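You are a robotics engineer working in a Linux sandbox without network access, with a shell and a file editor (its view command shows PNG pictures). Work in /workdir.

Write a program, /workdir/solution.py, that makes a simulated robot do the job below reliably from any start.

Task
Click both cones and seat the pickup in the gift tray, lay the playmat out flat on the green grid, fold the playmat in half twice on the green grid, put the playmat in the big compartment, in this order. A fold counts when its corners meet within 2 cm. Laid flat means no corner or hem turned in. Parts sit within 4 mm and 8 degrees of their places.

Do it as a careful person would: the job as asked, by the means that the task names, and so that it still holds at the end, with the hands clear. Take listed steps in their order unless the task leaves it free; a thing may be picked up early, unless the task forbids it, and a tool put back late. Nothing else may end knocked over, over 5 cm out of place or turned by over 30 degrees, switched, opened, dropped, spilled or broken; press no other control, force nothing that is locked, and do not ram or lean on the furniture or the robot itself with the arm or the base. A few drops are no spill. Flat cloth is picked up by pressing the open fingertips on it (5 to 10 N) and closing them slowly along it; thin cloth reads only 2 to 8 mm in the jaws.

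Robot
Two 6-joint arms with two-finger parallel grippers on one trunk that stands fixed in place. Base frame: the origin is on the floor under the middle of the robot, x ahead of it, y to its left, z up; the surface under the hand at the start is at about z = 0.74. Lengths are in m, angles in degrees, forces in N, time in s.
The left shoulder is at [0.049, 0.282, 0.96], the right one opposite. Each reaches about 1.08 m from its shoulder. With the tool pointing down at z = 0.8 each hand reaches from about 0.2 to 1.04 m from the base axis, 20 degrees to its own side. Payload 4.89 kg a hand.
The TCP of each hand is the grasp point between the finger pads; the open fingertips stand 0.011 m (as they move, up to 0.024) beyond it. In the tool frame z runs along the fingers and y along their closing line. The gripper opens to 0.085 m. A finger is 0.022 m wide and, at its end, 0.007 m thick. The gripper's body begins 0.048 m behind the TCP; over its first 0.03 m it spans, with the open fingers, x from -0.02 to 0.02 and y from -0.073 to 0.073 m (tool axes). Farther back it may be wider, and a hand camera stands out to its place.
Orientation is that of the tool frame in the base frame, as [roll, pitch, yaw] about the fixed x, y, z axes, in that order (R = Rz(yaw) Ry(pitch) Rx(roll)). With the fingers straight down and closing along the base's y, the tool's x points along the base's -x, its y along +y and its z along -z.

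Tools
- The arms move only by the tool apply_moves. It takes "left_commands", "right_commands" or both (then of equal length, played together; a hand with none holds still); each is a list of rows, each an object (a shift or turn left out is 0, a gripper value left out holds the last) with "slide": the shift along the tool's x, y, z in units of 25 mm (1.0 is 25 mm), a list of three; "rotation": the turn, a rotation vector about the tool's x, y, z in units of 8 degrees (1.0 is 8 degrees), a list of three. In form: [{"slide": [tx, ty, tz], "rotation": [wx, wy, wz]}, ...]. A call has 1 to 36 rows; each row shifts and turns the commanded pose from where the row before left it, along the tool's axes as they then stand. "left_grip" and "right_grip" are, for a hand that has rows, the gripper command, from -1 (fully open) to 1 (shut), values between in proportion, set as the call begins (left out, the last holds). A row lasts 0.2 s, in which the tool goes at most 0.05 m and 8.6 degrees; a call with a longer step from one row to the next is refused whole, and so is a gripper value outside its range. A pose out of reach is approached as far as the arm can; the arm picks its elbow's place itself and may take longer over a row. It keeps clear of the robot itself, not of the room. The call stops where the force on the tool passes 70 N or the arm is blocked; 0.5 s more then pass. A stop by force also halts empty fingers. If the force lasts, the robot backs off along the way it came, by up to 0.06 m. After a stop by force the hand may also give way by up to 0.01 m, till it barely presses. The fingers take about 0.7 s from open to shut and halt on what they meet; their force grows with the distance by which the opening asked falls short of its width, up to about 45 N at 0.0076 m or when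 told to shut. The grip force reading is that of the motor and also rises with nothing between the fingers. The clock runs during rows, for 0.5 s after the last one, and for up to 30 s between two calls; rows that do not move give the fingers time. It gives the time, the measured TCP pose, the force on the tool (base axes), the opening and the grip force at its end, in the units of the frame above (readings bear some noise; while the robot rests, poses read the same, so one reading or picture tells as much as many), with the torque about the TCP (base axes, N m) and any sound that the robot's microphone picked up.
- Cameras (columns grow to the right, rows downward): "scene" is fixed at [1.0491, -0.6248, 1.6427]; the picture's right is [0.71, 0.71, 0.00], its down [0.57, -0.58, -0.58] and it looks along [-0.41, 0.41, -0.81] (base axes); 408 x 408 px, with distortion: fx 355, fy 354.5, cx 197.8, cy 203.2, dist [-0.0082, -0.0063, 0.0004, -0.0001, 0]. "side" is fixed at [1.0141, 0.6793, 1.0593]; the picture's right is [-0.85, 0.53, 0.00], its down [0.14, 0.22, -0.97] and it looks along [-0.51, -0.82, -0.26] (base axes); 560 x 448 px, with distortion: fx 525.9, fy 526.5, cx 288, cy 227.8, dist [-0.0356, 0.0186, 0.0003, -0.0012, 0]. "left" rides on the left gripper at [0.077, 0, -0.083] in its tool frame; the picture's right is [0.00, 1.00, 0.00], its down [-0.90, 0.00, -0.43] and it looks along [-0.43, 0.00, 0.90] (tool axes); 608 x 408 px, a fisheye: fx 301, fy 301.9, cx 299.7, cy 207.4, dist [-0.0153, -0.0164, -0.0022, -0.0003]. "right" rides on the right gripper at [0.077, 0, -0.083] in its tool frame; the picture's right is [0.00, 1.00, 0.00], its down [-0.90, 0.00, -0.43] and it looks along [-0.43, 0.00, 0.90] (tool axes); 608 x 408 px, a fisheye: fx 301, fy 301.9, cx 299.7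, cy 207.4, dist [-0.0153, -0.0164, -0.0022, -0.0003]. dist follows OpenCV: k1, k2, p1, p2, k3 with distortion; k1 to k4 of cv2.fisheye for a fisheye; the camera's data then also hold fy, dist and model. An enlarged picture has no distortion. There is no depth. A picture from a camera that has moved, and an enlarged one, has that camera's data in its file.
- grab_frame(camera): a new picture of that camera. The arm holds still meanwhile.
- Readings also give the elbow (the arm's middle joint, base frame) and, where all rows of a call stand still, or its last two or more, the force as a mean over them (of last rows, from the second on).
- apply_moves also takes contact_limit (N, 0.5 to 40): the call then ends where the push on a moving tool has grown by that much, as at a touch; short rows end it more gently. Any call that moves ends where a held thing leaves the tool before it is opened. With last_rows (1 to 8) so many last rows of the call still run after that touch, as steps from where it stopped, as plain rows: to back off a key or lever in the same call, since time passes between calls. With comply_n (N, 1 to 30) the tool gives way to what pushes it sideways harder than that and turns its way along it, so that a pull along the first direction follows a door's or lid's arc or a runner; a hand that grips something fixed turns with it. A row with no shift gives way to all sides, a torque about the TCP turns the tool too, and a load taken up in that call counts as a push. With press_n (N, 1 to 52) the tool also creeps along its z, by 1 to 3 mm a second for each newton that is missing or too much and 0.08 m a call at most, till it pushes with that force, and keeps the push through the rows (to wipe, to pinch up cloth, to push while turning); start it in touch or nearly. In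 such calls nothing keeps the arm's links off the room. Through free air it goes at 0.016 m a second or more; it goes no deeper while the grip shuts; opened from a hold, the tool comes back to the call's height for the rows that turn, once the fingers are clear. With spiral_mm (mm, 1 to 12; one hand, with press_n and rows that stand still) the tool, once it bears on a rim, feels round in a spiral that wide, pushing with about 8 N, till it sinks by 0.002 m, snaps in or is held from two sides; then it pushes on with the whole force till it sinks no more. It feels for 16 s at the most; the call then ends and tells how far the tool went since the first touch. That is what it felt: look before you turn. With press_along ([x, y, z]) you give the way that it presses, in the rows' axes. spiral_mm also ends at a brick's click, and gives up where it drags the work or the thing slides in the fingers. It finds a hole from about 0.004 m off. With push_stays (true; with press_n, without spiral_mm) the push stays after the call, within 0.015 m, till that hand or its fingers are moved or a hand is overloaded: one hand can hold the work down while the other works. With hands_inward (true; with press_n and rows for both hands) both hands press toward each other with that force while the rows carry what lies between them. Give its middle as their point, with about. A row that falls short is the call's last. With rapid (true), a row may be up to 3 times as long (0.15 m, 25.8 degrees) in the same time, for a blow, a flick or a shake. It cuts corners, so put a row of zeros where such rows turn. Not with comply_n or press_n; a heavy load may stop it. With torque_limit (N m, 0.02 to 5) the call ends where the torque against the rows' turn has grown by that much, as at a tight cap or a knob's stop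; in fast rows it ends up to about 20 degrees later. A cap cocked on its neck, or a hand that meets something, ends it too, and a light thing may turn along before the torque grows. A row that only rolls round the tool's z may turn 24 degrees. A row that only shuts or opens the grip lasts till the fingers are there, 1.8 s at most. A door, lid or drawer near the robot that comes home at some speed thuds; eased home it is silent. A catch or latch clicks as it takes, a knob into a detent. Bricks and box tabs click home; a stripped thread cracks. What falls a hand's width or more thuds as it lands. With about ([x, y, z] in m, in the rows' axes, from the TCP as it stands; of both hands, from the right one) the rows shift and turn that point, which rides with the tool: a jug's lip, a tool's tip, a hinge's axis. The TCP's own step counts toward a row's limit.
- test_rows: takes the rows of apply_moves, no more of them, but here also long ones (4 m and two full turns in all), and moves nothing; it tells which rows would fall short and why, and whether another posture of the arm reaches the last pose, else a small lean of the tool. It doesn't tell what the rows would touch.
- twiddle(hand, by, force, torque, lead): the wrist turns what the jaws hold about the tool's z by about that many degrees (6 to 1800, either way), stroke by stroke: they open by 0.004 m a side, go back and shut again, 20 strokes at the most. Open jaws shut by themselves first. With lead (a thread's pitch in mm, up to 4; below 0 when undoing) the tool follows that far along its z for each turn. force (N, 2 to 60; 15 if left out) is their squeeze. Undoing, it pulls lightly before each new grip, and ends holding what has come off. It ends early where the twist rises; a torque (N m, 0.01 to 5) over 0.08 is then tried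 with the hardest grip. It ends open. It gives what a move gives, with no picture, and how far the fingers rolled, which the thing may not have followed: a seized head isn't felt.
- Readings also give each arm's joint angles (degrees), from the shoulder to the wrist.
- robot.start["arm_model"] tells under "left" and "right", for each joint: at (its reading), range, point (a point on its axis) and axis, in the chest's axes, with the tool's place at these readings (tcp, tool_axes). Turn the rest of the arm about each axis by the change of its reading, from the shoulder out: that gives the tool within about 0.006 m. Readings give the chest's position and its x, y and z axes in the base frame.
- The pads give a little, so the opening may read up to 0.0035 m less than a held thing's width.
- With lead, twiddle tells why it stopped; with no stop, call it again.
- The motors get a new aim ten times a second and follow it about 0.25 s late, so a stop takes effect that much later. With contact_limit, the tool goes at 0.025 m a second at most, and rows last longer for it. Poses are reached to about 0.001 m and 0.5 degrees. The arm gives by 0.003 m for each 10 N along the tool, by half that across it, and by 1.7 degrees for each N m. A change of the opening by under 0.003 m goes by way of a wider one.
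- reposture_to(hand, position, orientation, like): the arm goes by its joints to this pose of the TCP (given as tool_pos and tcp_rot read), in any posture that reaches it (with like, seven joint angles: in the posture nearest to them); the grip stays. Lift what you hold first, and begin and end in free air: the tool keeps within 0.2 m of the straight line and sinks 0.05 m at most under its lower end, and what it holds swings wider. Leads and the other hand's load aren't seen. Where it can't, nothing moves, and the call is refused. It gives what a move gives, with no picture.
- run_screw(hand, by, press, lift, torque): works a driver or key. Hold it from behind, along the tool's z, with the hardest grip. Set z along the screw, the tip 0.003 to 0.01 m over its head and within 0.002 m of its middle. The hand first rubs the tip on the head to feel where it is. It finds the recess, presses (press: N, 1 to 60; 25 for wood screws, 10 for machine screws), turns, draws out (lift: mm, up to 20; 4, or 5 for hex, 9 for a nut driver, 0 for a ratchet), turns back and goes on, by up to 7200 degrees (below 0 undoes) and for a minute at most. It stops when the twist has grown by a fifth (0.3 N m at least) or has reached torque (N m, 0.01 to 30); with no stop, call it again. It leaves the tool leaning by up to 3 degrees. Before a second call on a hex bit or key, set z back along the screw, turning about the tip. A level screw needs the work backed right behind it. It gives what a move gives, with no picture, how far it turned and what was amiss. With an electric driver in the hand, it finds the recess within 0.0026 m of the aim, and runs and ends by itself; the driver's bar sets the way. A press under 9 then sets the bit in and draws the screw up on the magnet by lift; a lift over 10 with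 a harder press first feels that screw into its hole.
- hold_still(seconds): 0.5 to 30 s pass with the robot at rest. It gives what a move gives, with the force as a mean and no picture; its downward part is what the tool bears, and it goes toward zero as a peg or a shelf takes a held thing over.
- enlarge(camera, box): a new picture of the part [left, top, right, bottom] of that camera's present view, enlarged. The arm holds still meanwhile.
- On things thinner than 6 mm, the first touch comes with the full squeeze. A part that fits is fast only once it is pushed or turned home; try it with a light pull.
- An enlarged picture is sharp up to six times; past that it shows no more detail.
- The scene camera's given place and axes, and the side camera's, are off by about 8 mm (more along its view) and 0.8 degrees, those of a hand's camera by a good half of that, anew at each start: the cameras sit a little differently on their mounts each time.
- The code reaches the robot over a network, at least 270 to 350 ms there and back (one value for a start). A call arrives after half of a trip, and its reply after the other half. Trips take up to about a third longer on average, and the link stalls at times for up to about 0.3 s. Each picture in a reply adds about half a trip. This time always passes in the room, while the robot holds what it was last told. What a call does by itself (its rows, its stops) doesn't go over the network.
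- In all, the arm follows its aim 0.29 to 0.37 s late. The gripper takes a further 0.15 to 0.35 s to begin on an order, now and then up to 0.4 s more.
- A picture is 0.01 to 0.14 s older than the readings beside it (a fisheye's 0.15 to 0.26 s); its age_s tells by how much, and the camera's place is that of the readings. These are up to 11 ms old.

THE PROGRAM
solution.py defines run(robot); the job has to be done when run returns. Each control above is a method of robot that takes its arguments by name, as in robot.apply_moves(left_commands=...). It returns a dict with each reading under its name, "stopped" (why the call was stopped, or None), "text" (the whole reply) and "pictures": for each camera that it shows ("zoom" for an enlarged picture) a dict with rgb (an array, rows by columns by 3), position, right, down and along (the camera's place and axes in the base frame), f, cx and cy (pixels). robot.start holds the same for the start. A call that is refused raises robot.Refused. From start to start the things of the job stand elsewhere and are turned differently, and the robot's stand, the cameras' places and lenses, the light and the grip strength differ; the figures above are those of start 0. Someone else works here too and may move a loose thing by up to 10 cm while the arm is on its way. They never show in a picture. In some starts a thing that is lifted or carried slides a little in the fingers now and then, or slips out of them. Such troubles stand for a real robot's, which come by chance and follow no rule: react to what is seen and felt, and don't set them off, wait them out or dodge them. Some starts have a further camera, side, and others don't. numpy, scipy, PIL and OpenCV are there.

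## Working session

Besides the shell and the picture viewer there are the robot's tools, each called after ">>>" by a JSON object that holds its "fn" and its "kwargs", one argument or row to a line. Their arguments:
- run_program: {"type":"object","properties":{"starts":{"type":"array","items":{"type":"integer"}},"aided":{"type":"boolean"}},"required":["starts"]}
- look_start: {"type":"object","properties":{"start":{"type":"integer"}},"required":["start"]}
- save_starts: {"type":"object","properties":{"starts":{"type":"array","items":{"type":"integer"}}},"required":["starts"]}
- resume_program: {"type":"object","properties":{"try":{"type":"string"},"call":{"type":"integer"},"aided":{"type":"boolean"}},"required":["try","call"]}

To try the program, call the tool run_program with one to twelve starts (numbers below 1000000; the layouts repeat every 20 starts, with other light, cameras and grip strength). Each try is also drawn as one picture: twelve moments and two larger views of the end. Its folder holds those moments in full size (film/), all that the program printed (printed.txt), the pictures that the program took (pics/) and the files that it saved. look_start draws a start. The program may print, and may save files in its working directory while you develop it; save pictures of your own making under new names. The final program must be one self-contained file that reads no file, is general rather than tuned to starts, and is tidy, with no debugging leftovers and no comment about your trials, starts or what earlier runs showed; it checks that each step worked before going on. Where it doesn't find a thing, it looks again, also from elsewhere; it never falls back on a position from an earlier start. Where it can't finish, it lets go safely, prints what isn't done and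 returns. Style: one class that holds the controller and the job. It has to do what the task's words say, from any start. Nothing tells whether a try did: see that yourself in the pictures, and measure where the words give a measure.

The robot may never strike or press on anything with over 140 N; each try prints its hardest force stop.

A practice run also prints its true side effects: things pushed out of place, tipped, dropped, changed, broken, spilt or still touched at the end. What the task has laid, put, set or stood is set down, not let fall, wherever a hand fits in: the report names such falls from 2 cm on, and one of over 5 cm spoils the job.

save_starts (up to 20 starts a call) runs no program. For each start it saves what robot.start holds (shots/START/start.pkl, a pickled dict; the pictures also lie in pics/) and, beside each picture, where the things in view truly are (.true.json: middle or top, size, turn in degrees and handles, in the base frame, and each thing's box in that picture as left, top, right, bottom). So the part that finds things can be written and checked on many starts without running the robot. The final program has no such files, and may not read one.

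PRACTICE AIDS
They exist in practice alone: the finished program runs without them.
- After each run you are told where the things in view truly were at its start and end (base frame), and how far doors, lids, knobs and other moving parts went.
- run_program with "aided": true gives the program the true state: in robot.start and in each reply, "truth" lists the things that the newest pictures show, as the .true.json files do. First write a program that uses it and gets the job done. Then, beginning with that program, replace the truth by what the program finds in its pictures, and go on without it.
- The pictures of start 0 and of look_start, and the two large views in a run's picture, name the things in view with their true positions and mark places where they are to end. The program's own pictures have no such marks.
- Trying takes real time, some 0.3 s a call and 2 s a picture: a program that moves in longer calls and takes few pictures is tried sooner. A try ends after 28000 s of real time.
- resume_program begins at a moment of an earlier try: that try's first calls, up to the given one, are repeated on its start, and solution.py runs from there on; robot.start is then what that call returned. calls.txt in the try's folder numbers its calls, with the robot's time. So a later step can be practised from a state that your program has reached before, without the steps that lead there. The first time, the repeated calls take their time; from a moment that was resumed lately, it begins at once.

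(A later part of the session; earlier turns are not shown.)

```bash
cd /workdir && cat src/c_survey.py && cat dev/tail.py dev/build.sh dev/e27.py dev/states.py dev/draw.py
```

```text
    # ---------------------------------------------------------------- survey

    def find_grid(self, pics):
        """Middle and turn of the green grid, from its colour."""
        points = lattice(np.array([0.7, 0, 0]), (1.0, 1.6), 0.004)
        green = np.any([sample(pic, colour(pic, 'teal'), at_height(points, TABLE)) > 0.5 for pic in pics], 0)
        found = patches(grown(shrunk(green, 2), 2), 6, 2000)
        if not found:
            return None
        middle, size, yaw = cv2.minAreaRect(points[found[0]].astype(np.float32))
        if abs(wrap(yaw, 180)) > 45:
            size, yaw = size[::-1], yaw + 90
        return np.array([*middle, wrap(yaw, 180)]) if np.abs(size - GRID).max() < 0.04 else None

    def grid_marks(self, pic):
        """Points on the grid's inner lines, as rows of: pixel, the grid axis across the line, the line's offset."""
        step = 0.0005
        points = at_height(lattice(self.grid, GRID, step), TABLE)
        green = shrunk(sample(pic, colour(pic, 'teal'), points) > 0.5, 6)
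        light = np.log(sample(pic, pic['rgb'].sum(-1), points) + 0.05)
        marks = []
        for axis, cells in enumerate(GRID_CELLS):
            flip = (lambda a: a.swapaxes(0, axis))
            ridge, usable, where = -ndimage.gaussian_filter(flip(light), (2, 5), order=(2, 0)), flip(green), flip(points)
            for line, j in itertools.product(range(1, cells), range(30, ridge.shape[1] - 30, 24)):
                first = round((len(ridge) - 1) * line / cells) - 36
                profile = ridge[first:first + 73, j]
                i = int(np.argmax(profile))
                if usable[first:first + 73, j].all() and 0 < i < 72 and profile[i] > 5 * np.median(np.abs(profile)):
                    a, b, c = profile[i - 1:i + 2]
                    p, q = where[first + i, j], where[first + i + 1, j]
                    marks.append([*project(pic, p + (q - p) * (a - c) / (a - 2 * b + c) / 2), axis,
                                  (line / cells - 0.5) * GRID[axis]])
        return np.array(marks).reshape(-1, 4)

    def calibrate(self, pics):
        """Finds both cameras' true mounts and the grid's place, such that all views agree on the grid's lines."""
        marks = [self.grid_marks(pic) for pic in pics]

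        def misfit(x):
            errors = [x[:12] / np.tile([0.004] * 3 + [0.008] * 3, 2) * 0.3]
            for pic, m in zip(pics, marks):
                view = self.mounted(pic, x[6 * HANDS.index(pic['hand']):][:6])
                local = turned(on_plane(view, m[:, :2]) - x[12:14], -x[14] * 100)
                errors.append((np.where(m[:, 2] == 0, local[:, 0], local[:, 1]) - m[:, 3]) * 1000)
            return np.concatenate(errors)

        fit = least_squares(misfit, np.r_[np.zeros(12), self.grid / [1, 1, 100]], loss='soft_l1', f_scale=0.3, x_scale=0.01)
        self.mount = {'left': fit.x[:6], 'right': fit.x[6:12]}
        self.grid = fit.x[12:] * [1, 1, 100]
        self.log('calib', [len(m) for m in marks], np.median(np.abs(fit.fun)).round(3), (fit.x[:12] * 1000).round(1), self.grid.round(4))
        good = [pic['hand'] for pic, m in zip(pics, marks) if len(m) > 40]
        return np.median(np.abs(fit.fun)) < 0.5 and all(good.count(hand) >= 3 for hand in HANDS)

    def sweep(self, stops):
        """Pictures from both hands at each stop (x, the left hand's y, the right hand's y, z, the left hand's yaw)."""
        pics = []
        for x, left, right, z, yaw in stops:
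            goals = {'left': pose((x, left), z, yaw), 'right': pose((x, right), z, -yaw)}
            self.travel({hand: self.within_reach(hand, goal) for hand, goal in goals.items()}, settle=1, grips=dict.fromkeys(HANDS, OPEN))
            pics += [self.look(hand) for hand in HANDS]
        return pics

    def survey(self):
        """Finds the grid, calibrates the cameras on it, and finds the gift tray and the parts."""
        pics = self.set_up_cameras()
        for stop in [(0.52, 0.25, -0.25, TABLE + 0.36, 0), (0.65, 0.2, -0.2, TABLE + 0.36, 0), None]:
            self.grid = self.find_grid(pics)
            if self.grid is not None:
                break
            require(stop, 'the green grid was not found')
            pics += self.sweep([stop])
        x, y = self.grid[:2]
        for stops in ([(x, y + 0.17, y - 0.17, TABLE + 0.22, -75), (x - 0.12, y + 0.28, y - 0.24, TABLE + 0.33, 0),
                       (x + 0.02, y + 0.2, y - 0.2, TABLE + 0.22, 40)],
                      [(x - 0.05, y + 0.36, y + 0.02, TABLE + 0.25, -30), (x - 0.05, y - 0.02, y - 0.36, TABLE + 0.25, -30)]):
            pics += self.sweep(stops)
            calibrated = self.calibrate(pics)
            if calibrated:
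                break
        require(calibrated, 'the hand cameras could not be calibrated on the grid')
        return [self.mounted(pic, self.mount[pic['hand']]) for pic in pics]

    def search(self, find):
        """Looks over the table from more and more places till find(pictures) gives something."""
        x, y = self.grid[:2]
        pics = []
        for stop in [(x - 0.08, y + 0.22, y - 0.22, TABLE + 0.33, 0), (x - 0.1, y + 0.45, y - 0.45, TABLE + 0.3, 0),
                     (x + 0.08, y + 0.2, y - 0.2, TABLE + 0.25, 0), (x, y + 0.3, y - 0.3, TABLE + 0.25, -70)]:
            pics += self.sweep([stop])
            found = find(pics)
            if found is not None:
                return found
        return None

    def spot_tray(self, pics):
        """Middle and turn of the gift tray from its blue outline; its -y end is the one with the white insert."""
        fits = []
        for pic in pics:
            for body in patches(colour(pic, 'blue') & ~pic['hidden'], 1, 1500)[:2]:
                mask = ndimage.binary_propagation(body, np.ones((3, 3)), (body | colour(pic, 'bluish')) & ~shrunk(pic['hidden'], 1))
                middle, size, yaw = cv2.minAreaRect(on_plane(pic, outline(mask), TABLE + 0.02).astype(np.float32))
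                if min(size) < 0.18 or max(size) > 0.45:
                    continue
                for start in (yaw, yaw + 90):
                    place, turn, misfit = fit_outline(pic, [(mask, TRAY_BOX)], at_height(middle, TABLE), spin(start), (0, 1, 5), 0.001)
                    frame = np.array([*place[:2], yaw_of(turn)])
                    ends = [sample(pic, mask, at_height(lattice(np.r_[self.in_tray((0, y), frame), frame[2]], (0.2, 0.04), 0.005), INSERT_TOP)).mean()
                            for y in (INSERT_Y, -INSERT_Y)]
                    if abs(ends[0] - ends[1]) > 0.4:
                        fits.append((misfit, frame + [0, 0, 180 * (ends[0] > ends[1])]))
        misfit, frame = min(fits, key=lambda fit: fit[0], default=(1, None))
        return frame if misfit < 0.005 else None

    def in_tray(self, local, frame=None):
        frame = self.tray if frame is None else frame
        return frame[:2] + turned(local, frame[2])

    def fit_insert(self, pic, frame):
        """Refines the tray's frame on the seams and the inner edge of the white insert; None if they don't show."""
        step, inner = 0.00025, INSERT_Y + INSERT_DEPTH / 2
        across = np.arange(-0.006, 0.006, step)
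        probes = [((side * POCKET[0] / 2, INSERT_Y + y), 0) for side in (-1, 1) for y in (-0.028, -0.025, -0.022, 0.022, 0.026, 0.03, 0.034)]
        probes += [((x, inner), 1) for x in np.arange(-0.1, 0.101, 0.01)]
        behind = turned(pic['position'][:2] - frame[:2], -frame[2])[1] > inner
        hits = []
        for local, axis in probes:
            level = TABLE + TRAY_FLOOR if axis and behind else INSERT_TOP
            line = local + across[:, None] * np.eye(2)[axis]
            strip = line[:, None] + np.linspace(-0.001, 0.001, 5)[:, None] * np.eye(2)[1 - axis]
            red = np.log(sample(pic, pic['rgb'][..., 0], at_height(self.in_tray(strip, frame), level)).mean(1) + 0.05)
            signal = ndimage.gaussian_filter1d(red, 2, order=2 - axis, mode='nearest') * (-1 if axis else 1)
            i = int(np.argmax(signal))
            if 3 < i < len(line) - 4 and red[:4].min() > math.log(0.3) and signal[i] > (0.04 if axis else 0.004) and (axis or red[-4:].min() > math.log(0.3)):
                hits.append((self.in_tray(line[i], frame), axis, local[axis]))
        axes = [axis for _, axis, _ in hits]
        if axes.count(0) < 4 or axes.count(1) < 6:
            return None

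        def misfit(x):
            return [(turned(point - x[:2], -x[2])[axis] - offset) * 1000 for point, axis, offset in hits]

        fit = least_squares(misfit, frame, loss='cauchy', f_scale=0.3, x_scale=[0.001, 0.001, 0.3])
        agree = np.abs(fit.fun) < 0.6
        self.log('insert', fit.x.round(4), axes.count(0), axes.count(1), agree.mean().round(2))
        return fit.x if all(agree[np.array(axes) == axis].sum() >= 4 for axis in (0, 1)) and agree.mean() > 0.6 else None

    def part_masks(self, pic, kind, scale):
        """Patches of a picture that may be a cone or the pickup, as lists of masks; scale is in pixels a metre."""
        if kind == 'cone':
            lime = grown(colour(pic, 'lime') & (pic['hsv'][..., 1] > 0.3), 0.004 * scale)
            masks = patches(colour(pic, 'orange'), 0.012 * scale, 8e-5 * scale ** 2)
            return [[m] for m in masks if (m & lime).sum() < 0.5 * m.sum() and np.median(pic['hsv'][m][:, 0]) > 12]
        blue, yellow = colour(pic, 'blue'), colour(pic, 'yellow')
        roofs = patches(shrunk(yellow, 1) & grown(blue, 0.012 * scale), 0.002 * scale, 5e-5 * scale ** 2)
        bodies = [body for body in patches(blue | yellow, 0.004 * scale, 4e-4 * scale ** 2) if (body & blue).any()]
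        return [[body, *[grown(roof, 2) & yellow for roof in roofs if (body & roof).any()][:1]] for body in bodies]

    def fit_part(self, pic, kind, masks, level=TABLE, free_height=False):
        """Place, turn and misfit of a cone or the pickup that stands upright at about this level."""
        middle, size, yaw = cv2.minAreaRect(on_plane(pic, outline(masks[0]), level + 0.012).astype(np.float32))
        if max(size) > 0.12 or (kind == 'pickup' and len(masks) < 2):
            return at_height(middle, level), spin(0), 1.0
        free = (0, 1, 2) if free_height else (0, 1)
        if kind == 'cone':
            return fit_outline(pic, [(masks[0], CONE)], at_height(middle, level), spin(0), free)
        yaw += 90 * (size[0] < size[1])
        return min((fit_outline(pic, list(zip(masks, (PICKUP, ROOF))), at_height(middle, level), spin(start), free + (5,))
                    for start in (yaw, yaw + 180)), key=lambda fit: fit[2])

    def fit_fallen(self, pic, kind, mask, level=TABLE):
        """Place, turn (its top points along x), misfit and model of a cone or the pickup that has fallen over."""
        middle, size, yaw = cv2.minAreaRect(on_plane(pic, outline(mask), level + 0.012).astype(np.float32))
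        if not 0.02 < max(size) < 0.12:
            return at_height(middle, level), spin(0), 1.0, None
        yaw += 90 * ((size[0] < size[1]) == (kind == 'cone'))
        return min(((*fit_outline(pic, [(mask, model)], at_height(middle, level), spin(yaw + flip), (0, 1, 5)), model)
                    for model in FALLEN[kind] for flip in (0, 180)), key=lambda fit: fit[2])

    def spot_parts(self, pics, kind):
        """Where loose cones or pickups stand or lie, best seen first."""
        sightings = []
        for pic in pics:
            scale = pic['focus'][0] / (pic['position'][2] - TABLE) * 0.7
            for masks in self.part_masks(pic, kind, scale):
                place, _, misfit = self.fit_part(pic, kind, masks)
                if misfit > 0.003:
                    place, _, misfit, _ = self.fit_fallen(pic, kind, masks[0])
                    misfit += 0.001
                slant = norm(place[:2] - pic['position'][:2]) / (pic['position'][2] - TABLE)
                packed = any(norm(on_plane(pic, outline(masks[0]), INSERT_TOP + 0.01).mean(0) - self.slot(x)) < 0.025 for x in self.seated)
                if misfit < 0.003 and slant < 1.3 and -0.25 < place[0] - self.grid[0] < 0.4 and not packed:
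                    sightings.append((misfit + 0.001 * slant, place[:2]))
        found = []
        for score, place in sorted(sightings, key=lambda s: s[0]):
            if all(norm(place - other) > 0.024 for other in found):
                found.append(place)
                self.log('spot', kind, place.round(3), round(score, 4))
        return found
    # ---- dev only
    def log(self, *a):
        print(round(self.reading['clock'], 1), *a)

    def say(self, tag, h):
        l = self.reading
        extra = [x for x in l['text'].split('\n') if not x.startswith(('left', 'right', 'clock', 'chest'))]
        print(round(l['clock'], 1), tag, h, self.measured(h).round(4).tolist(), 'F', l[h + '_force'], 'w', l[h + '_gripper_width'], 'gf', l[h + '_grip_force'], extra)

    def peek(self, tag):
        _peeks[0] += 1
        if PEEK and 'side' in CAMS:
            c = snap(self, f'{_peeks[0]:02d}_{tag}', 'side', [110, 90, 430, 410])
        elif PEEK:
            c = snap(self, f'{_peeks[0]:02d}_{tag}', 'scene', [80, 70, 330, 320])
        else:
            return
        if c is not None: print('     gaps', gaps(c))

    def note(self, tag, chart, corners=(), marks=()):
        _peeks[0] += 1
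        c = truth(self, tag)
        if c is not None: print('     gaps', gaps(c))
        if chart is None: return
        im = draw(chart, corners, None, marks)
        if c is not None:
            for k, p in enumerate(c):
                q = (p[:2] - chart['points'][0, 0]) / MAP_STEP
                at = (int(im.shape[1] - 1 - round(q[1])), int(im.shape[0] - 1 - round(q[0])))
                cv2.circle(im, at, 2, (0, 0, 0), -1); cv2.putText(im, 'ABCD'[k], (at[0] + 5, at[1]), 0, 0.4, (0, 0, 0))
        cv2.imwrite(f'x_{_peeks[0]:02d}_{tag}.png', im[50:-50, 50:-50])

_peeks = [0]
PEEK = True
CAMS = ['side']
import pickle as _pk
np.set_printoptions(suppress=True, linewidth=200)
_dev = GiftSetPacker.develop
_count = [0]
def _develop(self, hand, raw):
    _count[0] += 1
    _pk.dump({'hand': hand, 'raw': raw, 'reading': {k: v for k, v in self.reading.items() if k != 'pictures'},
              'state': {k: v for k, v in vars(self).items() if k not in ('robot', 'reading', 'first')}}, open(f'p{_count[0]:03d}.pkl', 'wb'))
    self.pic_no = _count[0]
    return _dev(self, hand, raw)
GiftSetPacker.develop = _develop

_truth = {}
class _Spy:
    def __init__(self, robot):
        self._r = robot
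        self.start, self.Refused = robot.start, robot.Refused
        self.n = 0
    def __getattr__(self, name):
        f = getattr(self._r, name)
        def call(**kw):
            r = f(**kw)
            self.n += 1
            for t in r.get('truth') or []:
                _truth[t['name']] = t
            return r
        return call

def truth(j, tag=''):
    t = _truth.get('playmat')
    if t:
        print(round(j.reading['clock'], 1), 'call', j.robot.n, 'pic', _count[0], tag, {k: v for k, v in t.items() if k in ('own_corners', 'top_z', 'lies_open') or k not in ('name', 'centre', 'corners', 'box')})
        return np.array(t['own_corners'])

def top(j, name, hand='right'):
    x, y = j.grid[:2]
    j.travel({hand: pose((x - 0.08, y), TABLE + 0.33)}, settle=1, grips={hand: OPEN})
    pic = j.zoom(hand, at_height((x, y), TABLE), 0.25)
    cv2.imwrite(f'x_{name}.png', (pic['rgb'][..., ::-1] * 255).astype(np.uint8))
    return truth(j, name)

def snap(j, name, cam='side', box=None):
    rep = j.robot.grab_frame(camera=cam) if box is None else j.robot.enlarge(camera=cam, box=box)
    cv2.imwrite(f'x_{name}.png', rep['pictures'][cam if box is None else 'zoom']['rgb'][..., ::-1])
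    return truth(j, name)

def pinch(j, goals, opening, force=7, steps=None, tag='pinch'):
    hands = list(goals)
    z = TABLE + tip_length(opening)
    j.travel({h: pose(g[:2], z + 0.012, g[2]) for h, g in goals.items()}, grips=dict.fromkeys(hands, opening), settle=1)
    for h in hands:
        j.go(h, j.raised(h, -0.012), speed=0.05)
        j.rest([h], 3, press_n=force)
        j.say(tag + ' pressed', h)
        for w in steps or (0,):
            j.rest([h], 2, grip=w, press_n=force)
        j.say(tag + ' shut', h)

def pinch2(j, goals, opening, force=7, tag='pinch'):
    hands = list(goals)
    z = TABLE + tip_length(opening)
    j.travel({h: pose(g[:2], z + 0.012, g[2]) for h, g in goals.items()}, grips=dict.fromkeys(hands, opening), settle=1)
    j.move({h: [j.raised(h, -0.011)] for h in hands}, speed=0.05, press_n=force, settle=2)
    for h in hands: j.say(tag + ' pressed', h)
    j.rest(hands, 1, grip=0, press_n=force)
    for h in hands: j.say(tag + ' shut', h)

def top(j, name, hand=None):
    x, y = j.grid[:2]
    pics = j.sweep([(x - 0.05, y + 0.15, y - 0.15, TABLE + 0.33, 0)])
    pts = at_height(lattice(j.grid, (0.56, 0.6), 0.001), TABLE + 0.002)
    ims = [sample(p, p['rgb'], pts) for p in pics]
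    cost = [sample(p, p['hidden'], pts) * 5 + (np.abs(project(p, pts) - p['centre']) > p['centre'] - 8).any(-1) * 5 + norm(pts - p['position']) for p in pics]
    im = np.where((cost[0] < cost[1])[..., None], *ims)
    im = (im[::-1, ::-1, ::-1] * 255).astype(np.uint8).copy()
    c = truth(j, name)
    if c is not None:
        for k, p in enumerate(turned(c[:, :2] - j.grid[:2], -j.grid[2])):
            at = (int(round(300 - p[1] * 1000)), int(round(280 - p[0] * 1000)))
            cv2.circle(im, at, 4, (255, 0, 255), 1); cv2.putText(im, 'ABCD'[k], (at[0] + 5, at[1]), 0, 0.4, (255, 0, 255))
    cv2.imwrite(f'x_{name}.png', im)
    return c

def corner_shots(j, corners, tag, z=0.12):
    x, y = j.grid[:2]
    for k, c in enumerate(corners):
        h = 'left' if c[1] > y else 'right'
        j.hover(h, c[:2], 0, TABLE + z)
        pic = j.zoom(h, at_height(c, TABLE), 0.05)
        cv2.imwrite(f'x_{tag}{k}.png', (pic['rgb'][..., ::-1] * 255).astype(np.uint8))

def pair(centre, way, half, z, yaws):
    return {h: pose(np.asarray(centre) + SIDE[h] * half * heading(way + 90), TABLE + z, yaws[h] + way) for h in HANDS}

def go2(j, *ps, **kw):
    ok = j.move({h: [p[h] for p in ps] for h in HANDS}, **kw)
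    if not ok: print('NOT ok', j.reading['stopped'], j.measured('left').round(3), j.measured('right').round(3))

def gaps(c):
    return {a + b: round(float(norm(c['ABCD'.index(a)] - c['ABCD'.index(b)])) * 1000) for a, b in itertools.combinations('ABCD', 2)}

V = {'press': 3}
import os as _os, time as _time
def save_state(j, name):
    _pk.dump({k: v for k, v in vars(j).items() if k not in ('robot', 'reading', 'room')}, open(f'state_{name}.pkl', 'wb'))
    print('STATE', name, 'call', j.robot.n, 'clock', j.reading['clock'], 'wall', round(_time.time() - _t0))
_t0 = _time.time()
import sys as _sys, traceback as _tb
RUN, START = [int(x) for x in _os.path.basename(_os.getcwd()).split('_start')] if '_start' in _os.getcwd() else (0, 0)
def logged(f):
    def run(robot):
        out, _sys.stdout = _sys.stdout, open('log.txt', 'w', buffering=1)
        try:
            f(_Spy(robot))
        except Exception:
            _tb.print_exc(file=_sys.stdout); print('EXC', _tb.format_exc().splitlines()[-1], file=out)
        print('wall', round(_time.time() - _t0), _time.ctime())
        _sys.stdout = out
    return run
def restored(robot, run, name):
    j = GiftSetPacker.__new__(GiftSetPacker)
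    vars(j).update(_pk.load(open(f'/workdir/runs/{run:03d}_start{START}/state_{name}.pkl', 'rb')))
    j.robot, j.reading = robot, robot.start
    return j
#!/bin/bash
cd /workdir; cat src/[a-y]_*.py dev/tail.py dev/draw.py dev/states.py "$@" > solution.py; python3 -m py_compile solution.py
def finish(j):
    for k in range(3):
        ch = j.scan()
        j.note('scan', ch, j.mat_corners(ch))
        save_state(j, f'scan{k}')
        flat = j.flatness(ch)
        if flat: break
        plan = j.plan_spread(ch)
        if plan is None or k == 2: return
        j.spread(plan)
    j.fold(ch, True)
    ch = j.scan(); j.note('fold1', ch); save_state(j, 'fold1')
    way = j.fold(ch, False)
    ch = j.scan(); j.note('fold2', ch); save_state(j, 'fold2')
    j.stow(ch, way)
    j.hover('right', j.in_tray((0, COMPARTMENT_Y)) + [-0.03, 0], 0, TABLE + 0.22)
    print(gaps(snap(j, '99_end', 'right', [130, 30, 470, 370])))

@logged
def run(robot):
    global CAMS
    CAMS = list(robot.start['pictures'])
    k = ORDER.index(START)
    V.update(press=5, lean=(0, 30)[k % 2], opening=(0.04, 0.05)[k // 2 % 2], hold=(0.027, 0.030)[k // 2 % 2])
    print(V)
    j = GiftSetPacker(robot)
    j.pack_parts()
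    save_state(j, 'rigid')
    j.home = j.tray.copy()
    j.clear_grid()
    j.fetch_mat()
    save_state(j, 'towed')
    finish(j)
ORDER = [0, 1, 4, 5, 6, 7, 10, 11, 13, 16, 18, 19]
import base64 as _b64
STATES=_pk.loads(_b64.b64decode('gASVvRAAAAAAAAB9lChLAH2UKIwFbW91bnSUfZQojARsZWZ0lIwWbnVtcHkuX2NvcmUubXVsdGlhcnJheZSMDF9yZWNvbnN0cnVjdJSTlIwFbnVtcHmUjAduZGFycmF5lJOUSwCFlEMBYpSHlFKUKEsBSwaFlGgIjAVkdHlwZZSTlIwCZjiUiYiHlFKUKEsDjAE8lE5OTkr/////Sv////9LAHSUYolDMLk6XUUIgGQ/wVwwVzIyZL8YW5UibxhrP2zNedaSh3A/VRskTG1HdT8QM6hzZnRrv5R0lGKMBXJpZ2h0lGgHaApLAIWUaAyHlFKUKEsBSwaFlGgUiUMw74d74wHSVz+SrDvjV+gVv5nq7kg8DHM//euAm5KPY7/lWxiRR4+Av23Fh7gpzEc/lHSUYnWMBGdhaW6UfZQoaARoB2gKSwCFlGgMh5RSlChLAUsDhZRoEYwCZjSUiYiHlFKUKEsDaBVOTk5K/////0r/////SwB0lGKJQwyWfG4/b9V8PwAAgD+UdJRiaBloB2gKSwCFlGgMh5RSlChLAUsDhZRoKIlDDBBTez8AAIA/B7Z7P5R0lGJ1jARiYXNllH2UKGgEaAdoCksAhZRoDIeUUpQoSwFLA4WUaBSJQxjarPpcbcWuPx3J5T+k39o/mnecoiO57j+UdJRiaBloB2gKSwCFlGgMh5RSlChLAUsDhZRoFIlDGNqs+lxtxa4/pSxDHOvi2r+ad5yiI7nuP5R0lGJ1jARncmlklGgHaApLAIWUaAyHlFKUKEsBSwOFlGgUiUMYCUIEOEcz4z+8a3VP5+S2vwSWhbexP08/lHSUYowEdHJheZRoB2gKSwCFlGgMh5RSlChLAUsDhZRoFIlDGBKExAY6T+Q/QweTYS8P3b+zw2QwifBoQJR0lGKMBmNhbWVyYZR9lCiMBGxlZnSUfZQojA5naXZlbl9wb3NpdGlvbpRoB2gKSwCFlGgMh5RSlChLAUsDhZRoEYwCZjiUiYiHlFKUKEsDaBVOTk5K/////0r/////SwB0lGKJQxiq3TyAGJyzP1ZVrODkczG/gS9MpgpGtb+UdJRijApnaXZlbl9heGVzlGgHaApLAIWUaAyHlFKUKEsBSwNLA4aUaFmJQ0gvLd3jwSdVv3WgAcSP4ey/z3nr6jWP279Extcn/v/vP03nQGkJ9VC/vO5BVaEsS78DFlcT69czP5i0C9I4j9u/pS1W55Dh7D+UdJRijARzaXpllGgHaApLAIWUaAyHlFKUKEsBSwKFlGgRjAJpOJSJiIeUUpQoSwNoFU5OTkr/////Sv////9LAHSUYolDEGACAAAAAAAAmAEAAAAAAACUdJRijAVmb2N1c5RoB2gKSwCFlGgMh5RSlChLAUsChZRoFIlDEAAAAAAA0HJAZmZmZmbeckCUdJRijAZjZW50cmWUaAdoCksAhZRoDIeUUpQoSwFLAoWUaBSJQxAzMzMzM7tyQM3MzMzM7GlAlHSUYowEZGlzdJRoB2gKSwCFlGgMh5RSlChLAUsEhZRoFIlDIEvIBz2bVY+/CRueXinLkL8vbqMBvAViv2EyVTAqqTO/lHSUYnWMBXJpZ2h0lH2UKGhSaAdoCksAhZRoDIeUUpQoSwFLA4WUaFmJQxhv+Q/pt6+zPyuq8dJNYlA/wUs3iUFgtb+UdJRiaF1oB2gKSwCFlGgMh5RSlChLAUsDSwOGlGhZiUNItXqGWwNNEz+Q43mIJOPsvwKlmlKciNu/gmrk+v//7z8jYnfzKpQePzBnhVsDTRO//6928yqUHj8GemNInIjbv5DjeYgk4+w/lHSUYmhkaAdoCksAhZRoDIeUUpQoSwFLAoWUaGuJQxBgAgAAAAAAAJgBAAAAAAAAlHSUYmhvaAdoCksAhZRoDIeUUpQoSwFLAoWUaBSJQxAAAAAAANByQGZmZmZm3nJAlHSUYmh2aAdoCksAhZRoDIeUUpQoSwFLAoWUaBSJQxAzMzMzM7tyQM3MzMzM7GlAlHSUYmh9aAdoCksAhZRoDIeUUpQoSwFLBIWUaBSJQyBLyAc9m1WPvwkbnl4py5C/L26jAbwFYr9hMlUwKqkzv5R0lGJ1dXVLDH2UKGgCfZQojARsZWZ0lGgHaApLAIWUaAyHlFKUKEsBSwaFlGgRjA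JmOJSJiIeUUpQoSwNoFU5OTkr/////Sv////9LAHSUYolDMO2g7G48Fzs/jX1XNdDhT7/7jCpkR5aIPyO3ZZpMZF+/gEx18uKgZr8cnsZE9M/1PpR0lGKMBXJpZ2h0lGgHaApLAIWUaAyHlFKUKEsBSwaFlGiziUMwjHjbBuGjaD9zU6skWEZtPwbJRXKRA3G/LygivQPkgr//9u1V55V8P9bhAbnva0Y/lHSUYnVoIH2UKGisaAdoCksAhZRoDIeUUpQoSwFLA4WUaBGMAmY0lImIh5RSlChLA2gVTk5OSv////9K/////0sAdJRiiUMMB4BwP9v3eD8AAIA/lHSUYmi3aAdoCksAhZRoDIeUUpQoSwFLA4WUaMWJQwwAAIA/v3N2Pzp3bz+UdJRidWgyfZQoaKxoB2gKSwCFlGgMh5RSlChLAUsDhZRos4lDGJaQD3o2q64/4XoUrkfh2j990LNZ9bnuP5R0lGJot2gHaApLAIWUaAyHlFKUKEsBSwOFlGiziUMYlpAPejarrj/hehSuR+Hav33Qs1n1ue4/lHSUYnVoQGgHaApLAIWUaAyHlFKUKEsBSwOFlGiziUMYzeZOFgGa4T+5FBzVBraDPzlKAkGG08E/lHSUYmhHaAdoCksAhZRoDIeUUpQoSwFLA4WUaLOJQxjuVcotUHXiP1j9Cpb/s6u/akMI/Uq1Z0CUdJRiaE59lChoUH2UKGhSaAdoCksAhZRoDIeUUpQoSwFLA4WUaFmJQxijTkATYcOzP1IzVTAqqTO/ob3BFyZTtb+UdJRiaF1oB2gKSwCFlGgMh5RSlChLAUsDSwOGlGhZiUNI5XhfOdC1Ub/B5WI1FOTsv7eLrXiohNu/9eidVP7/7z+cgvvD485Gv3MHFxtGPlG/AdxABzlURT/o4K3Oq4TbvxDddkcU5Ow/lHSUYmhkaAdoCksAhZRoDIeUUpQoSwFLAoWUaGuJQxBgAgAAAAAAAJgBAAAAAAAAlHSUYmhvaAdoCksAhZRoDIeUUpQoSwFLAoWUaLOJQxAAAAAAANByQGZmZmZm3nJAlHSUYmh2aAdoCksAhZRoDIeUUpQoSwFLAoWUaLOJQxAzMzMzM7tyQM3MzMzM7GlAlHSUYmh9aAdoCksAhZRoDIeUUpQoSwFLBIWUaLOJQyBLyAc9m1WPvwkbnl4py5C/L26jAbwFYr9hMlUwKqkzv5R0lGJ1aIR9lChoUmgHaApLAIWUaAyHlFKUKEsBSwOFlGhZiUMYt2sJ+aBnsz9WqvHSTWJAv/GgZ7Pqc7W/lHSUYmhdaAdoCksAhZRoDIeUUpQoSwFLA0sDhpRoWYlDSKveWednMFC/eGf0B1ri7L8Iklwt6Yvbv9C+ssz+/+8/RL60/OdvR78ashKVNRNKvwL4yTWb5To/h90WceuL27+8GgBuWuLsP5R0lGJoZGgHaApLAIWUaAyHlFKUKEsBSwKFlGhriUMQYAIAAAAAAACYAQAAAAAAAJR0lGJob2gHaApLAIWUaAyHlFKUKEsBSwKFlGiziUMQAAAAAADQckBmZmZmZt5yQJR0lGJodmgHaApLAIWUaAyHlFKUKEsBSwKFlGiziUMQMzMzMzO7ckDNzMzMzOxpQJR0lGJofWgHaApLAIWUaAyHlFKUKEsBSwSFlGiziUMgS8gHPZtVj78JG55eKcuQvy9uowG8BWK/YTJVMCqpM7+UdJRidXV1SxN9lChoAn2UKIwEbGVmdJRoB2gKSwCFlGgMh5RSlChLAUsGhZRoEYwCZjiUiYiHlFKUKEsDaBVOTk5K/////0r/////SwB0lGKJQzBjaZHkEwdlP2T7vj2lAWs/eB5qqPe5eb9+IoctQCBTP2IwwjSFIlk/yZgvDIbLYD+UdJRijAVyaWdodJRoB2gKSwCFlGgMh5RSlChLAUsGhZRqPAEAAIlDMPcjiyjPaGQ/rXUTb4sPTL9rXuOXA55jP78GG7MBtGe/dkxS965nVT9Wd3hLTXRoP5R0lGJ1aCB9lChqNQEAAGgHaApLAIWUaAyHlFKUKEsBSwOFlGgRjAJmNJSJiIeUUpQoSwNoFU5OTkr/////Sv////9LAHSUYolDDEKGZj+rxnk/AACAP5R0lGJqQAEAAGgHaApLAIWUaAyHlFKUKEsBSwOFlGpOAQAAiUMM3AF/PwAAgD9p+Xg/lHSUYnVoMn2UKGo1AQAAaAdoCksAhZRoDIeUUpQoSwFLA4WUajwBAACJQxjarPpcbcWuPy6QoPgx5to/1sVtNIC37j+UdJRiakABAABoB2gKSwCFlGgMh5RSlChLAUsDhZRqPAEAAIlDGNqs+lxtxa4/lGWIY13c2r/WxW00gLfuP5R0lGJ1aEBoB2gKSwCFlGgMh5RSlChLAUsDhZ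RqPAEAAIlDGKQna1b7Z+Y/NhKeyATrtr/YoveTJcnBP5R0lGJoR2gHaApLAIWUaAyHlFKUKEsBSwOFlGo8AQAAiUMYX6VuT0915z9lf1MqIt3evxGseNTkY2dAlHSUYmhOfZQoaFB9lChoUmgHaApLAIWUaAyHlFKUKEsBSwOFlGhZiUMYT2uad5yisz+tRBzr4jY6v5H2Bl+YTLW/lHSUYmhdaAdoCksAhZRoDIeUUpQoSwFLA0sDhpRoWYlDSEiavrflrEY/78AfZEvj7L+C65ju9ofbv+XZzrL8/+8/I0/5EEt+FL/zXmcIQAtdP4CgCVUxxVq/S5GaPPmH27+YSBZMSOPsP5R0lGJoZGgHaApLAIWUaAyHlFKUKEsBSwKFlGhriUMQYAIAAAAAAACYAQAAAAAAAJR0lGJob2gHaApLAIWUaAyHlFKUKEsBSwKFlGo8AQAAiUMQAAAAAADQckBmZmZmZt5yQJR0lGJodmgHaApLAIWUaAyHlFKUKEsBSwKFlGo8AQAAiUMQMzMzMzO7ckDNzMzMzOxpQJR0lGJofWgHaApLAIWUaAyHlFKUKEsBSwSFlGo8AQAAiUMgS8gHPZtVj78JG55eKcuQvy9uowG8BWK/YTJVMCqpM7+UdJRidWiEfZQoaFJoB2gKSwCFlGgMh5RSlChLAUsDhZRoWYlDGNf5fmq8dLM/k5CmlhF2ZTwRaCJseHq1v5R0lGJoXWgHaApLAIWUaAyHlFKUKEsBSwNLA4aUaFmJQ0hU8E3HHRhJPxTJ3FSq4uy/v7dHPZqK278sNjrP/P/vP43o4cr9p/E+jYMCsvCTXD8Avfsde61Zv5KFlhiditu/X46Ceqfi7D+UdJRiaGRoB2gKSwCFlGgMh5RSlChLAUsChZRoa4lDEGACAAAAAAAAmAEAAAAAAACUdJRiaG9oB2gKSwCFlGgMh5RSlChLAUsChZRqPAEAAIlDEAAAAAAA0HJAZmZmZmbeckCUdJRiaHZoB2gKSwCFlGgMh5RSlChLAUsChZRqPAEAAIlDEDMzMzMzu3JAzczMzMzsaUCUdJRiaH1oB2gKSwCFlGgMh5RSlChLAUsEhZRqPAEAAIlDIEvIBz2bVY+/CRueXinLkL8vbqMBvAViv2EyVTAqqTO/lHSUYnV1dXUu'))

def resumed(robot, start):
    j = GiftSetPacker.__new__(GiftSetPacker)
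    j.robot, j.reading = robot, robot.start
    vars(j).update(STATES[start])
    j.aim = {h: j.measured(h) for h in HANDS}
    j.loose = {}
    return j
def draw(chart, corners=(), fit=None, marks=(), lines=()):
    im = (chart['rgb'][..., ::-1] * 255).astype(np.uint8).copy()
    im[chart['cloth'] & ~shrunk(chart['cloth'], 1)] = (0, 0, 255)
    im[~chart['seen']] //= 3
    def px(p):
        q = (np.asarray(p)[:2] - chart['points'][0, 0]) / MAP_STEP
        return int(round(q[1])), int(round(q[0]))
    for c in corners:
        for w, col in zip(c['ways'], ((255, 0, 0), (0, 255, 255))):
            cv2.line(im, px(c['tip']), px(c['tip'] + 0.03 * heading(w)), col, 1)
        cv2.circle(im, px(c['tip']), 4, (255, 255, 255), 1)
    if fit is not None:
        r = fit[0] + rectangle(np.zeros(3), MAT) @ fit[1]
        for a, b in zip(r, np.roll(r, 1, 0)): cv2.line(im, px(a), px(b), (255, 255, 255), 1)
    for p in marks: cv2.circle(im, px(p), 3, (255, 0, 255), 1)
    for a, b in lines: cv2.line(im, px(a), px(b), (255, 0, 255), 1)
    return im[::-1, ::-1].copy()
```

```bash
cd /workdir && cat src/d_parts.py
```

```text
    # ------------------------------------------------------- cones and pickup

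    def hover(self, hand, xy, yaw=0.0, z=TABLE + 0.12, grip=OPEN):
        self.travel({hand: pose(xy, z, yaw)}, settle=2, grips={hand: grip})

    def reaches(self, hand, xy):
        return self.slack(hand, pose(xy, TABLE + 0.16)) > 0.004

    def free_grid(self, pics):
        """Points on the grid and how far each is from whatever stands on it, or from its edge."""
        step = 0.004
        points = lattice(self.grid, GRID + 4 * step, step)
        bare = np.any([sample(pic, colour(pic, 'teal'), at_height(points, TABLE)) > 0.5 for pic in pics], 0)
        bare = ndimage.binary_closing(bare) & (outside(self.grid, GRID, points) < 0)
        return points, ndimage.distance_transform_edt(bare) * step

    def free_spot(self):
        """A bare place on the grid that both hands reach."""
        points, room = self.room
        points, room = points[::4, ::4].reshape(-1, 2), room[::4, ::4].ravel()
        room = np.minimum(room, outside(self.tray, TRAY, points))
        usable = [k for k in np.argsort(-room) if all(self.reaches(hand, points[k] + [0.02, 0]) for hand in HANDS)]
        require(usable and room[usable[0]] > 0.04, 'there is no free place to set a part down')
        return points[usable[0]]

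    def floor_under(self, pic, mask):
        """The height on which a loose part rests: the insert's top, the floor of the gift tray or of the black toy tray, or the table."""
        place = on_plane(pic, outline(mask), INSERT_TOP + 0.01).mean(0)
        if outside(np.r_[self.slot(0), self.tray[2]], (TRAY[0], INSERT_DEPTH), place) < 0:
            return INSERT_TOP
        around = grown(mask, 28) & ~grown(mask, 14) & ~pic['hidden']
        black = (pic['hsv'][..., 2] < 0.45) & ~colour(pic, 'teal')
        return TABLE + TRAY_FLOOR * bool(outside(self.tray, TRAY, place) < 0 or (black & around).sum() > 0.6 * around.sum())

    def see_part(self, hand, kind, near, level=None):
        """The part closest to near, or None: its place and turn, its model if it has fallen over, and the enlarged picture."""
        pic = self.zoom(hand, at_height(near, (level or TABLE) + 0.01), 0.06)
        scale = pic['focus'][0] / (pic['position'][2] - (level or TABLE))
        found = []
        for masks in self.part_masks(pic, kind, scale)[:3]:
            floor = level or self.floor_under(pic, masks[0])
            place, turn, misfit = self.fit_part(pic, kind, masks, floor, free_height=True)
            self.log('see', kind, place.round(4), round(yaw_of(turn), 1), round(misfit, 5), floor)
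            if misfit < 0.0008 and abs(floor + 0.0005 - place[2]) < (0.004 if level else 0.007):
                found.append((*self.fit_part(pic, kind, masks, floor)[:2], None, pic))
            elif level is None:
                place, turn, misfit, model = self.fit_fallen(pic, kind, masks[0], floor)
                self.log('fallen', kind, place.round(4), round(yaw_of(turn), 1), round(misfit, 5), [model is m for m in FALLEN[kind]])
                if misfit < 0.0015:
                    found.append((place, turn, model, pic))
        found = [fit for fit in found if level or all(norm(fit[0][:2] - self.slot(x)) > 0.01 for x in self.seated)]
        return min(found, key=lambda fit: norm(fit[0][:2] - near[:2]), default=None)

    def cone_yaw(self, pic, place):
        """The turn of the hand that keeps its fingers best clear of what stands round a cone."""
        hue, saturation, value = np.moveaxis(pic['hsv'], -1, 0)
        taken = ~colour(pic, 'teal') & ((saturation > 0.3) | (value < 0.55 * np.percentile(value, 90)))
        taken &= ~grown(silhouette(pic, place + CONE), 8) & ~pic['hidden']

        def cost(yaw):
            fingers = [lattice(np.r_[place[:2] + turned((0, y), yaw), yaw], (0.034, 0.03), 0.002) for y in (-0.03, 0.03)]
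            return sample(pic, taken, at_height(np.vstack(fingers), place[2] + 0.02)).mean() + abs(yaw) / 2000

        return min(range(-90, 91, 15), key=cost)

    def pickup_yaw(self, hand, place, turn):
        """The hand's turn for taking the pickup, so that the wrist can bring it to the pocket: bonnet to the tray's -x if possible."""
        options = []
        for flip, reverse in itertools.product((0, 180), (180, 0)):
            take, put = wrap(yaw_of(turn) + flip), wrap(self.tray[2] + reverse + flip)
            fits = self.can_turn(hand, pose(place, 0, take)) and self.can_turn(hand, pose(self.slot(0), 0, put))
            options.append((not fits, reverse == 0, abs(take) + abs(put), take))
        return min(options)[3]

    def approach(self, hand, kind, near):
        """Brings the open hand over a loose part; gives its place and turn, its model if it has fallen, and the yaw to take it at."""
        yaw = 0
        for _ in range(4):
            self.hover(hand, near, yaw, TABLE + 0.12 + 0.03 * (outside(self.tray, TRAY, near) < 0))
            seen = self.see_part(hand, kind, near)
            if seen is None or not self.reaches(hand, seen[0]):
                return None
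            place, turn, fallen, pic = seen
            if fallen is not None:
                wanted = wrap(yaw_of(turn), 180)
            else:
                wanted = self.cone_yaw(pic, place) if kind == 'cone' else self.pickup_yaw(hand, place, turn)
            if norm(place[:2] - near[:2]) < 0.012 and abs(wanted - yaw) < 35:
                break
            near, yaw = place, wanted
        return place, turn, fallen, wanted

    def backed(self, p, by):
        """A pose drawn back along its fingers."""
        return p - np.r_[attitude(p).apply([0, 0, by]), 0, 0, 0]

    def clasp(self, hand, goal, opening, widths):
        """Moves the open fingers round a part and shuts them; tells whether they hold something within this range of widths."""
        self.go(hand, self.backed(goal, 0.035), grip=opening, speed=0.15, settle=2)
        self.go(hand, goal, contact_limit=5, settle=1)
        if not self.reading['stopped']:
            self.rest([hand], grip=0)
            self.say('grasp', hand)
            if widths[0] < self.width(hand) < widths[1]:
                return True
        self.let_go(hand, opening)
        return False

    def let_go(self, hand, opening):
        self.rest([hand], grip=opening)
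        self.go(hand, self.backed(self.aim[hand], 0.07), speed=0.15)

    def set_down(self, hand, xy, yaw, opening=0.05):
        """Stands whatever the hand holds on the table."""
        self.travel({hand: pose(xy, TABLE + 0.062, yaw)}, TABLE + 0.125, settle=1)
        self.feel_down(hand, 0.034)
        self.let_go(hand, opening)

    def grasp(self, hand, kind, place, turn, yaw):
        """Takes an upright part; gives how it sits in the jaws (place and turn in the tool frame, opening), or None."""
        width, opening, depth = (0.014, 0.04, 0.013) if kind == 'cone' else (0.029, 0.05, 0.011)
        if not self.clasp(hand, pose(place, place[2] + depth + tip_length(width), yaw), opening, (width - 0.004, width + 0.004)):
            return None
        now = self.measured(hand)
        back = attitude(now).inv()
        held = back.apply(place - now[:3]), back * (turn if kind == 'pickup' else spin(yaw)), self.width(hand)
        self.go(hand, self.raised(hand, 0.05), speed=0.12, settle=1)
        return self.see_held(hand, kind, held)

    def stand_up(self, hand, kind, place, turn, model, yaw):
        """Moves a fallen part to a free place, takes it there with a leaning hand, and leans the other way so that it comes upright."""
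        def take(place, model, yaw, lean):
            width = np.ptp(model[:, 1])
            goal = leaning(pose(place, place[2] + SHUT_TIP + (0.0105 if lean else 0.004), yaw), yaw + 180, lean)
            return self.clasp(hand, self.backed(goal, tip_length(width) - SHUT_TIP), min(width + 0.02, OPEN), (0.25 * width, width + 0.004))

        def swing(way):
            return [leaning(pose(spot, TABLE + SHUT_TIP + height, way), way + 180, lean) for height, lean in ((0.09, 45), (0.04, 45), (0.04, -40))]

        spot, opening = self.free_spot(), min(np.ptp(model[:, 1]) + 0.02, OPEN)
        ways = [way for way in range(-120, 121, 30) if self.margin([{hand: p} for p in swing(way)]) > 0.01]
        require(ways, f'the {kind} has fallen over and cannot be stood up')
        way = max(ways, key=lambda way: min(outside(self.tray, TRAY, spot + 0.08 * heading(way)), 0.08) - abs(abs(way) - 90) / 3000)
        if not take(place, model, yaw, 0):
            return spot
        self.set_down(hand, spot, wrap(yaw + way - yaw_of(turn)), opening)
        seen = self.approach(hand, kind, spot)
        if seen and seen[2] is not None:
            way += wrap(yaw_of(seen[1]) - way)
            self.travel({hand: swing(way)[0]}, settle=1)
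            if take(seen[0], seen[2], way, 45):
                self.go(hand, *swing(way)[1:], speed=0.08)
                self.feel_down(hand, 0.035, force=2)
                self.say('righted', hand)
                self.let_go(hand, opening)
        return spot

    def see_held(self, hand, kind, held):
        """How the part now sits in the jaws; None if it is gone or sits badly."""
        if self.width(hand) < 0.005:
            return None
        now = self.measured(hand)
        tool = attitude(now)
        place, turn = now[:3] + tool.apply(held[0]), tool * held[1]
        if kind == 'cone':
            place += turn.apply([0, 0, (self.width(hand) - held[2]) / CONE_TAPER])
        pic = self.zoom(hand, place + [0, 0, 0.012], 0.035 if kind == 'cone' else 0.05)
        if kind == 'cone':
            shapes = [(colour(pic, 'shaded orange'), CONE)]
        else:
            shapes = [(colour(pic, 'blue') | colour(pic, 'yellow'), PICKUP), (colour(pic, 'yellow'), ROOF)]
        fits = []
        for free in ((0, 1, 4), (0, 1, 2, 4)):
            fit = place, turn
            for margin in (50, 14):
                near = grown(silhouette(pic, fit[0] + fit[1].apply(SHAPE[kind])), margin) & ~shrunk(pic['hidden'], 3)
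                cut = [(grown(shrunk(mask & near, 2), 2), model) for mask, model in shapes]
                if min(mask.sum() for mask, _ in cut) < 300:
                    return None
                fit = fit_outline(pic, cut, *fit[:2], free, 0.0002)
            fits.append(fit)
        place, turn, misfit = fits[int(fits[1][2] < fits[0][2] - 0.0002)]
        self.log('held', held[0].round(4), [(tool.inv().apply(f[0] - now[:3]).round(4), round(f[2], 5)) for f in fits], turn.as_euler('zyx', degrees=True).round(1))
        if misfit > 0.0008 or norm(place - now[:3]) > 0.06 or turn.apply([0, 0, 1])[2] < math.cos(math.radians(25)):
            return None
        return tool.inv().apply(place - now[:3]), tool.inv() * turn, self.width(hand)

    def holding_at(self, held, xy, z, yaw):
        """The hand pose that brings the held part to this place and turn; a lean of a few degrees is left as it is."""
        goal = pose_of(np.zeros(3), spin(yaw) * held[1].inv())
        if norm(goal[4:]) < 3:
            goal[4:] = 0
        goal[:3] = at_height(xy, z) - attitude(goal).apply(held[0])
        return goal

    def slot(self, x):
        return self.in_tray((x, INSERT_Y))

    def see_insert(self, hand):
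        """Renews the tray's frame from the insert's seams; tells whether they showed."""
        frame = self.fit_insert(self.zoom(hand, at_height(self.slot(0), INSERT_TOP), 0.12), self.tray)
        if frame is not None:
            self.tray = frame
        return frame is not None

    def see_peg(self, hand, x):
        """Shifts the tray's frame onto a peg, a dark spot on the white insert; tells whether it showed."""
        step = 0.0002
        points = at_height(lattice(np.r_[self.slot(x), 0], (0.036, 0.036), step), INSERT_TOP + PEG_HEIGHT / 2)
        pic = self.zoom(hand, points.mean((0, 1)), 0.03)
        clear = sample(pic, pic['hidden'] | grown(colour(pic, 'shaded orange') | colour(pic, 'blue'), 3), points) == 0
        value = sample(pic, pic['hsv'][..., 2], points)
        if clear.mean() < 0.4:
            return False
        dark, white = np.percentile(value[clear], [1.5, 50])
        for peg in patches(cleaned(clear & (value < (dark + white) / 2), 3), 1, 5e-5 / step ** 2):
            size = cv2.minAreaRect(points[peg][:, :2].astype(np.float32))[1]
            self.log('peg', (points[peg].mean(0)[:2] - self.slot(x)).round(4), np.round(size, 4), round(dark / white, 2))
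            if dark < 0.75 * white and 0.007 < min(size) < 0.014 and max(size) < 0.018 and not (peg & ~shrunk(np.pad(clear[1:-1, 1:-1], 1), 2)).any():
                self.tray[:2] += points[peg].mean(0)[:2] - self.slot(x)
                return True
        return False

    def line_up(self, hand, kind, held, x, yaw, height):
        """Brings the held part to this height over its slot, by sight of both; gives how it is held, or None."""
        for attempt in range(5):
            over = self.holding_at(held, self.slot(x), INSERT_TOP + 0.045, yaw())
            ahead = (0.01 if kind == 'cone' else 0) + 0.04 * (attempt in (2, 3))
            self.travel({hand: over + np.r_[ahead * heading(over[3]), 0, 0, 0, 0]}, TABLE + 0.125, settle=2)
            if self.width(hand) < 0.005:
                return None
            before = self.slot(x)
            if not (self.see_peg(hand, x) if kind == 'cone' else self.see_insert(hand)):
                self.renew_tray(hand)
            elif norm(self.slot(x) - before) < 0.015:
                break
        else:
            return None
        self.go(hand, self.holding_at(held, self.slot(x), INSERT_TOP + height + 0.012, yaw()), speed=0.1, settle=2)
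        held = self.see_held(hand, kind, held)
        if held is not None:
            self.home_in(hand, self.holding_at(held, self.slot(x), INSERT_TOP + height, yaw()))
        return held

    def renew_tray(self, hand):
        """Looks again, from higher up, where the gift tray stands."""
        for back in (0.0, 0.1):
            self.travel({hand: self.within_reach(hand, pose(self.tray[:2] + (0.04 - back, 0), TABLE + 0.27))}, settle=1)
            frame = self.spot_tray([self.look(hand)])
            if frame is not None:
                self.tray = frame
                return

    def sunk(self, hand, held):
        """How far the held part's foot is below the top of the insert."""
        now = self.measured(hand)
        return INSERT_TOP - now[2] - attitude(now).apply(held[0])[2]

    def click_cone(self, hand, held, x):
        """Pushes the held cone onto its peg; tells whether it clicked."""
        yaw = float(np.clip(yaw_of(attitude(self.aim[hand]) * held[1]), -20, 20))
        for _ in range(3):
            held = self.line_up(hand, 'cone', held, x, lambda: yaw, PEG_HEIGHT + 0.003)
            if held is None:
                return False
            self.feel_down(hand, PEG_HEIGHT + 0.007, force=6, speed=0.012)
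            self.say('touch %.4f' % self.sunk(hand, held), hand)
            if not self.heard('snap') and self.sunk(hand, held) < -0.005:
                self.rest([hand], 3, press_n=12, spiral_mm=4)
                self.say('spiral %.4f' % self.sunk(hand, held), hand)
            for force in (16, 28):
                if not self.heard('snap') and self.sunk(hand, held) > -0.004:
                    self.rest([hand], 3, press_n=force)
                    self.say('press %.4f' % self.sunk(hand, held), hand)
            if self.heard('snap') or self.is_fast(hand):
                self.let_go(hand, 0.04)
                return True
            self.go(hand, self.raised(hand, 0.03), speed=0.06)
        return False

    def is_fast(self, hand):
        """Tries with a light pull whether the held part is fixed."""
        self.go(hand, self.raised(hand, 0.012), speed=0.006, settle=2)
        return self.reading[hand + '_force'][2] < -2.5

    def seat_pickup(self, hand, held):
        """Lowers the held pickup into its pocket; tells whether it went in."""
        reverse = min((180, 0), key=lambda r: (not self.can_turn(hand, self.holding_at(held, self.slot(0), 0, self.tray[2] + r)), -r))
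        for attempt in range(3):
            held = self.line_up(hand, 'pickup', held, 0, lambda: self.tray[2] + reverse, 0.003)
            if held is None:
                return False
            self.feel_down(hand, POCKET_DEPTH + 0.006, force=3, speed=0.012)
            self.say('touch %.4f' % self.sunk(hand, held), hand)
            if attempt and self.sunk(hand, held) < POCKET_DEPTH / 2:
                self.rest([hand], 3, press_n=6, spiral_mm=4)
                self.say('spiral %.4f' % self.sunk(hand, held), hand)
            if self.sunk(hand, held) > POCKET_DEPTH / 2:
                self.let_go(hand, 0.045)
                return True
            self.go(hand, self.raised(hand, 0.03), speed=0.06)
        return False

    def is_seated(self, hand, kind, x):
        """Looks whether a part sits in its slot."""
        level = INSERT_TOP - (POCKET_DEPTH if kind == 'pickup' else 0)
        self.hover(hand, self.slot(x), self.aim[hand][3], TABLE + 0.15)
        self.see_insert(hand)
        seen = self.see_part(hand, kind, self.slot(x), level)
        if seen is None:
            return False
        askew = abs(wrap(yaw_of(seen[1]) - self.tray[2], 180)) if kind == 'pickup' else 0
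        self.log('seated', kind, (seen[0][:2] - self.slot(x)).round(4), round(askew, 1))
        return norm(seen[0][:2] - self.slot(x)) < (0.007 if kind == 'cone' else 0.004) and askew < 7

    def next_part(self, kind):
        """Where the next loose part of this kind is; looks round for it if that isn't known."""
        def loose(pics):
            self.room = self.free_grid(pics)
            return self.spot_parts(pics, kind) or None

        if not self.loose[kind]:
            self.loose[kind] = self.search(loose)
        require(self.loose[kind], f'the {kind} was not found')
        return self.loose[kind].pop(0)

    def pack_part(self, kind, x):
        """Gets a cone or the pickup into the slot at x along the insert."""
        for _ in range(14):
            near = self.next_part(kind)
            able = [hand for hand in HANDS[::-1] if self.reaches(hand, near)]
            if not able:
                continue
            hand = max(able, key=lambda h: min(self.slack(h, pose(p, TABLE + 0.16)) for p in (near, self.slot(x))))
            seen = self.approach(hand, kind, near)
            if seen is None:
                continue
            place, turn, fallen, yaw = seen
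            if fallen is not None:
                self.loose[kind].insert(0, self.stand_up(hand, kind, *seen))
                continue
            held = self.grasp(hand, kind, place, turn, yaw)
            if held and self.reaches(hand, self.slot(x)) and (self.click_cone(hand, held, x) if kind == 'cone' else self.seat_pickup(hand, held)):
                if self.is_seated(hand, kind, x):
                    self.seated.append(x)
                    return
                self.loose[kind].insert(0, self.slot(x))
            elif 0.005 < self.width(hand) < 0.035:
                spot = self.free_spot()
                self.set_down(hand, spot, 0)
                self.loose[kind].insert(0, spot)
            else:
                self.loose[kind] = []
        require(False, f'the {kind} could not be put in its place')

    def pack_parts(self):
        pics = self.survey()
        self.room = self.free_grid(pics)
        self.tray = self.spot_tray(pics)
        if self.tray is None:
            self.tray = self.search(self.spot_tray)
        require(self.tray is not None, 'the gift tray was not found')
        self.loose = {kind: self.spot_parts(pics, kind) for kind in ('cone', 'pickup')}
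        for kind, x in (('cone', -PEG_X), ('cone', PEG_X), ('pickup', 0)):
            self.pack_part(kind, x)
```

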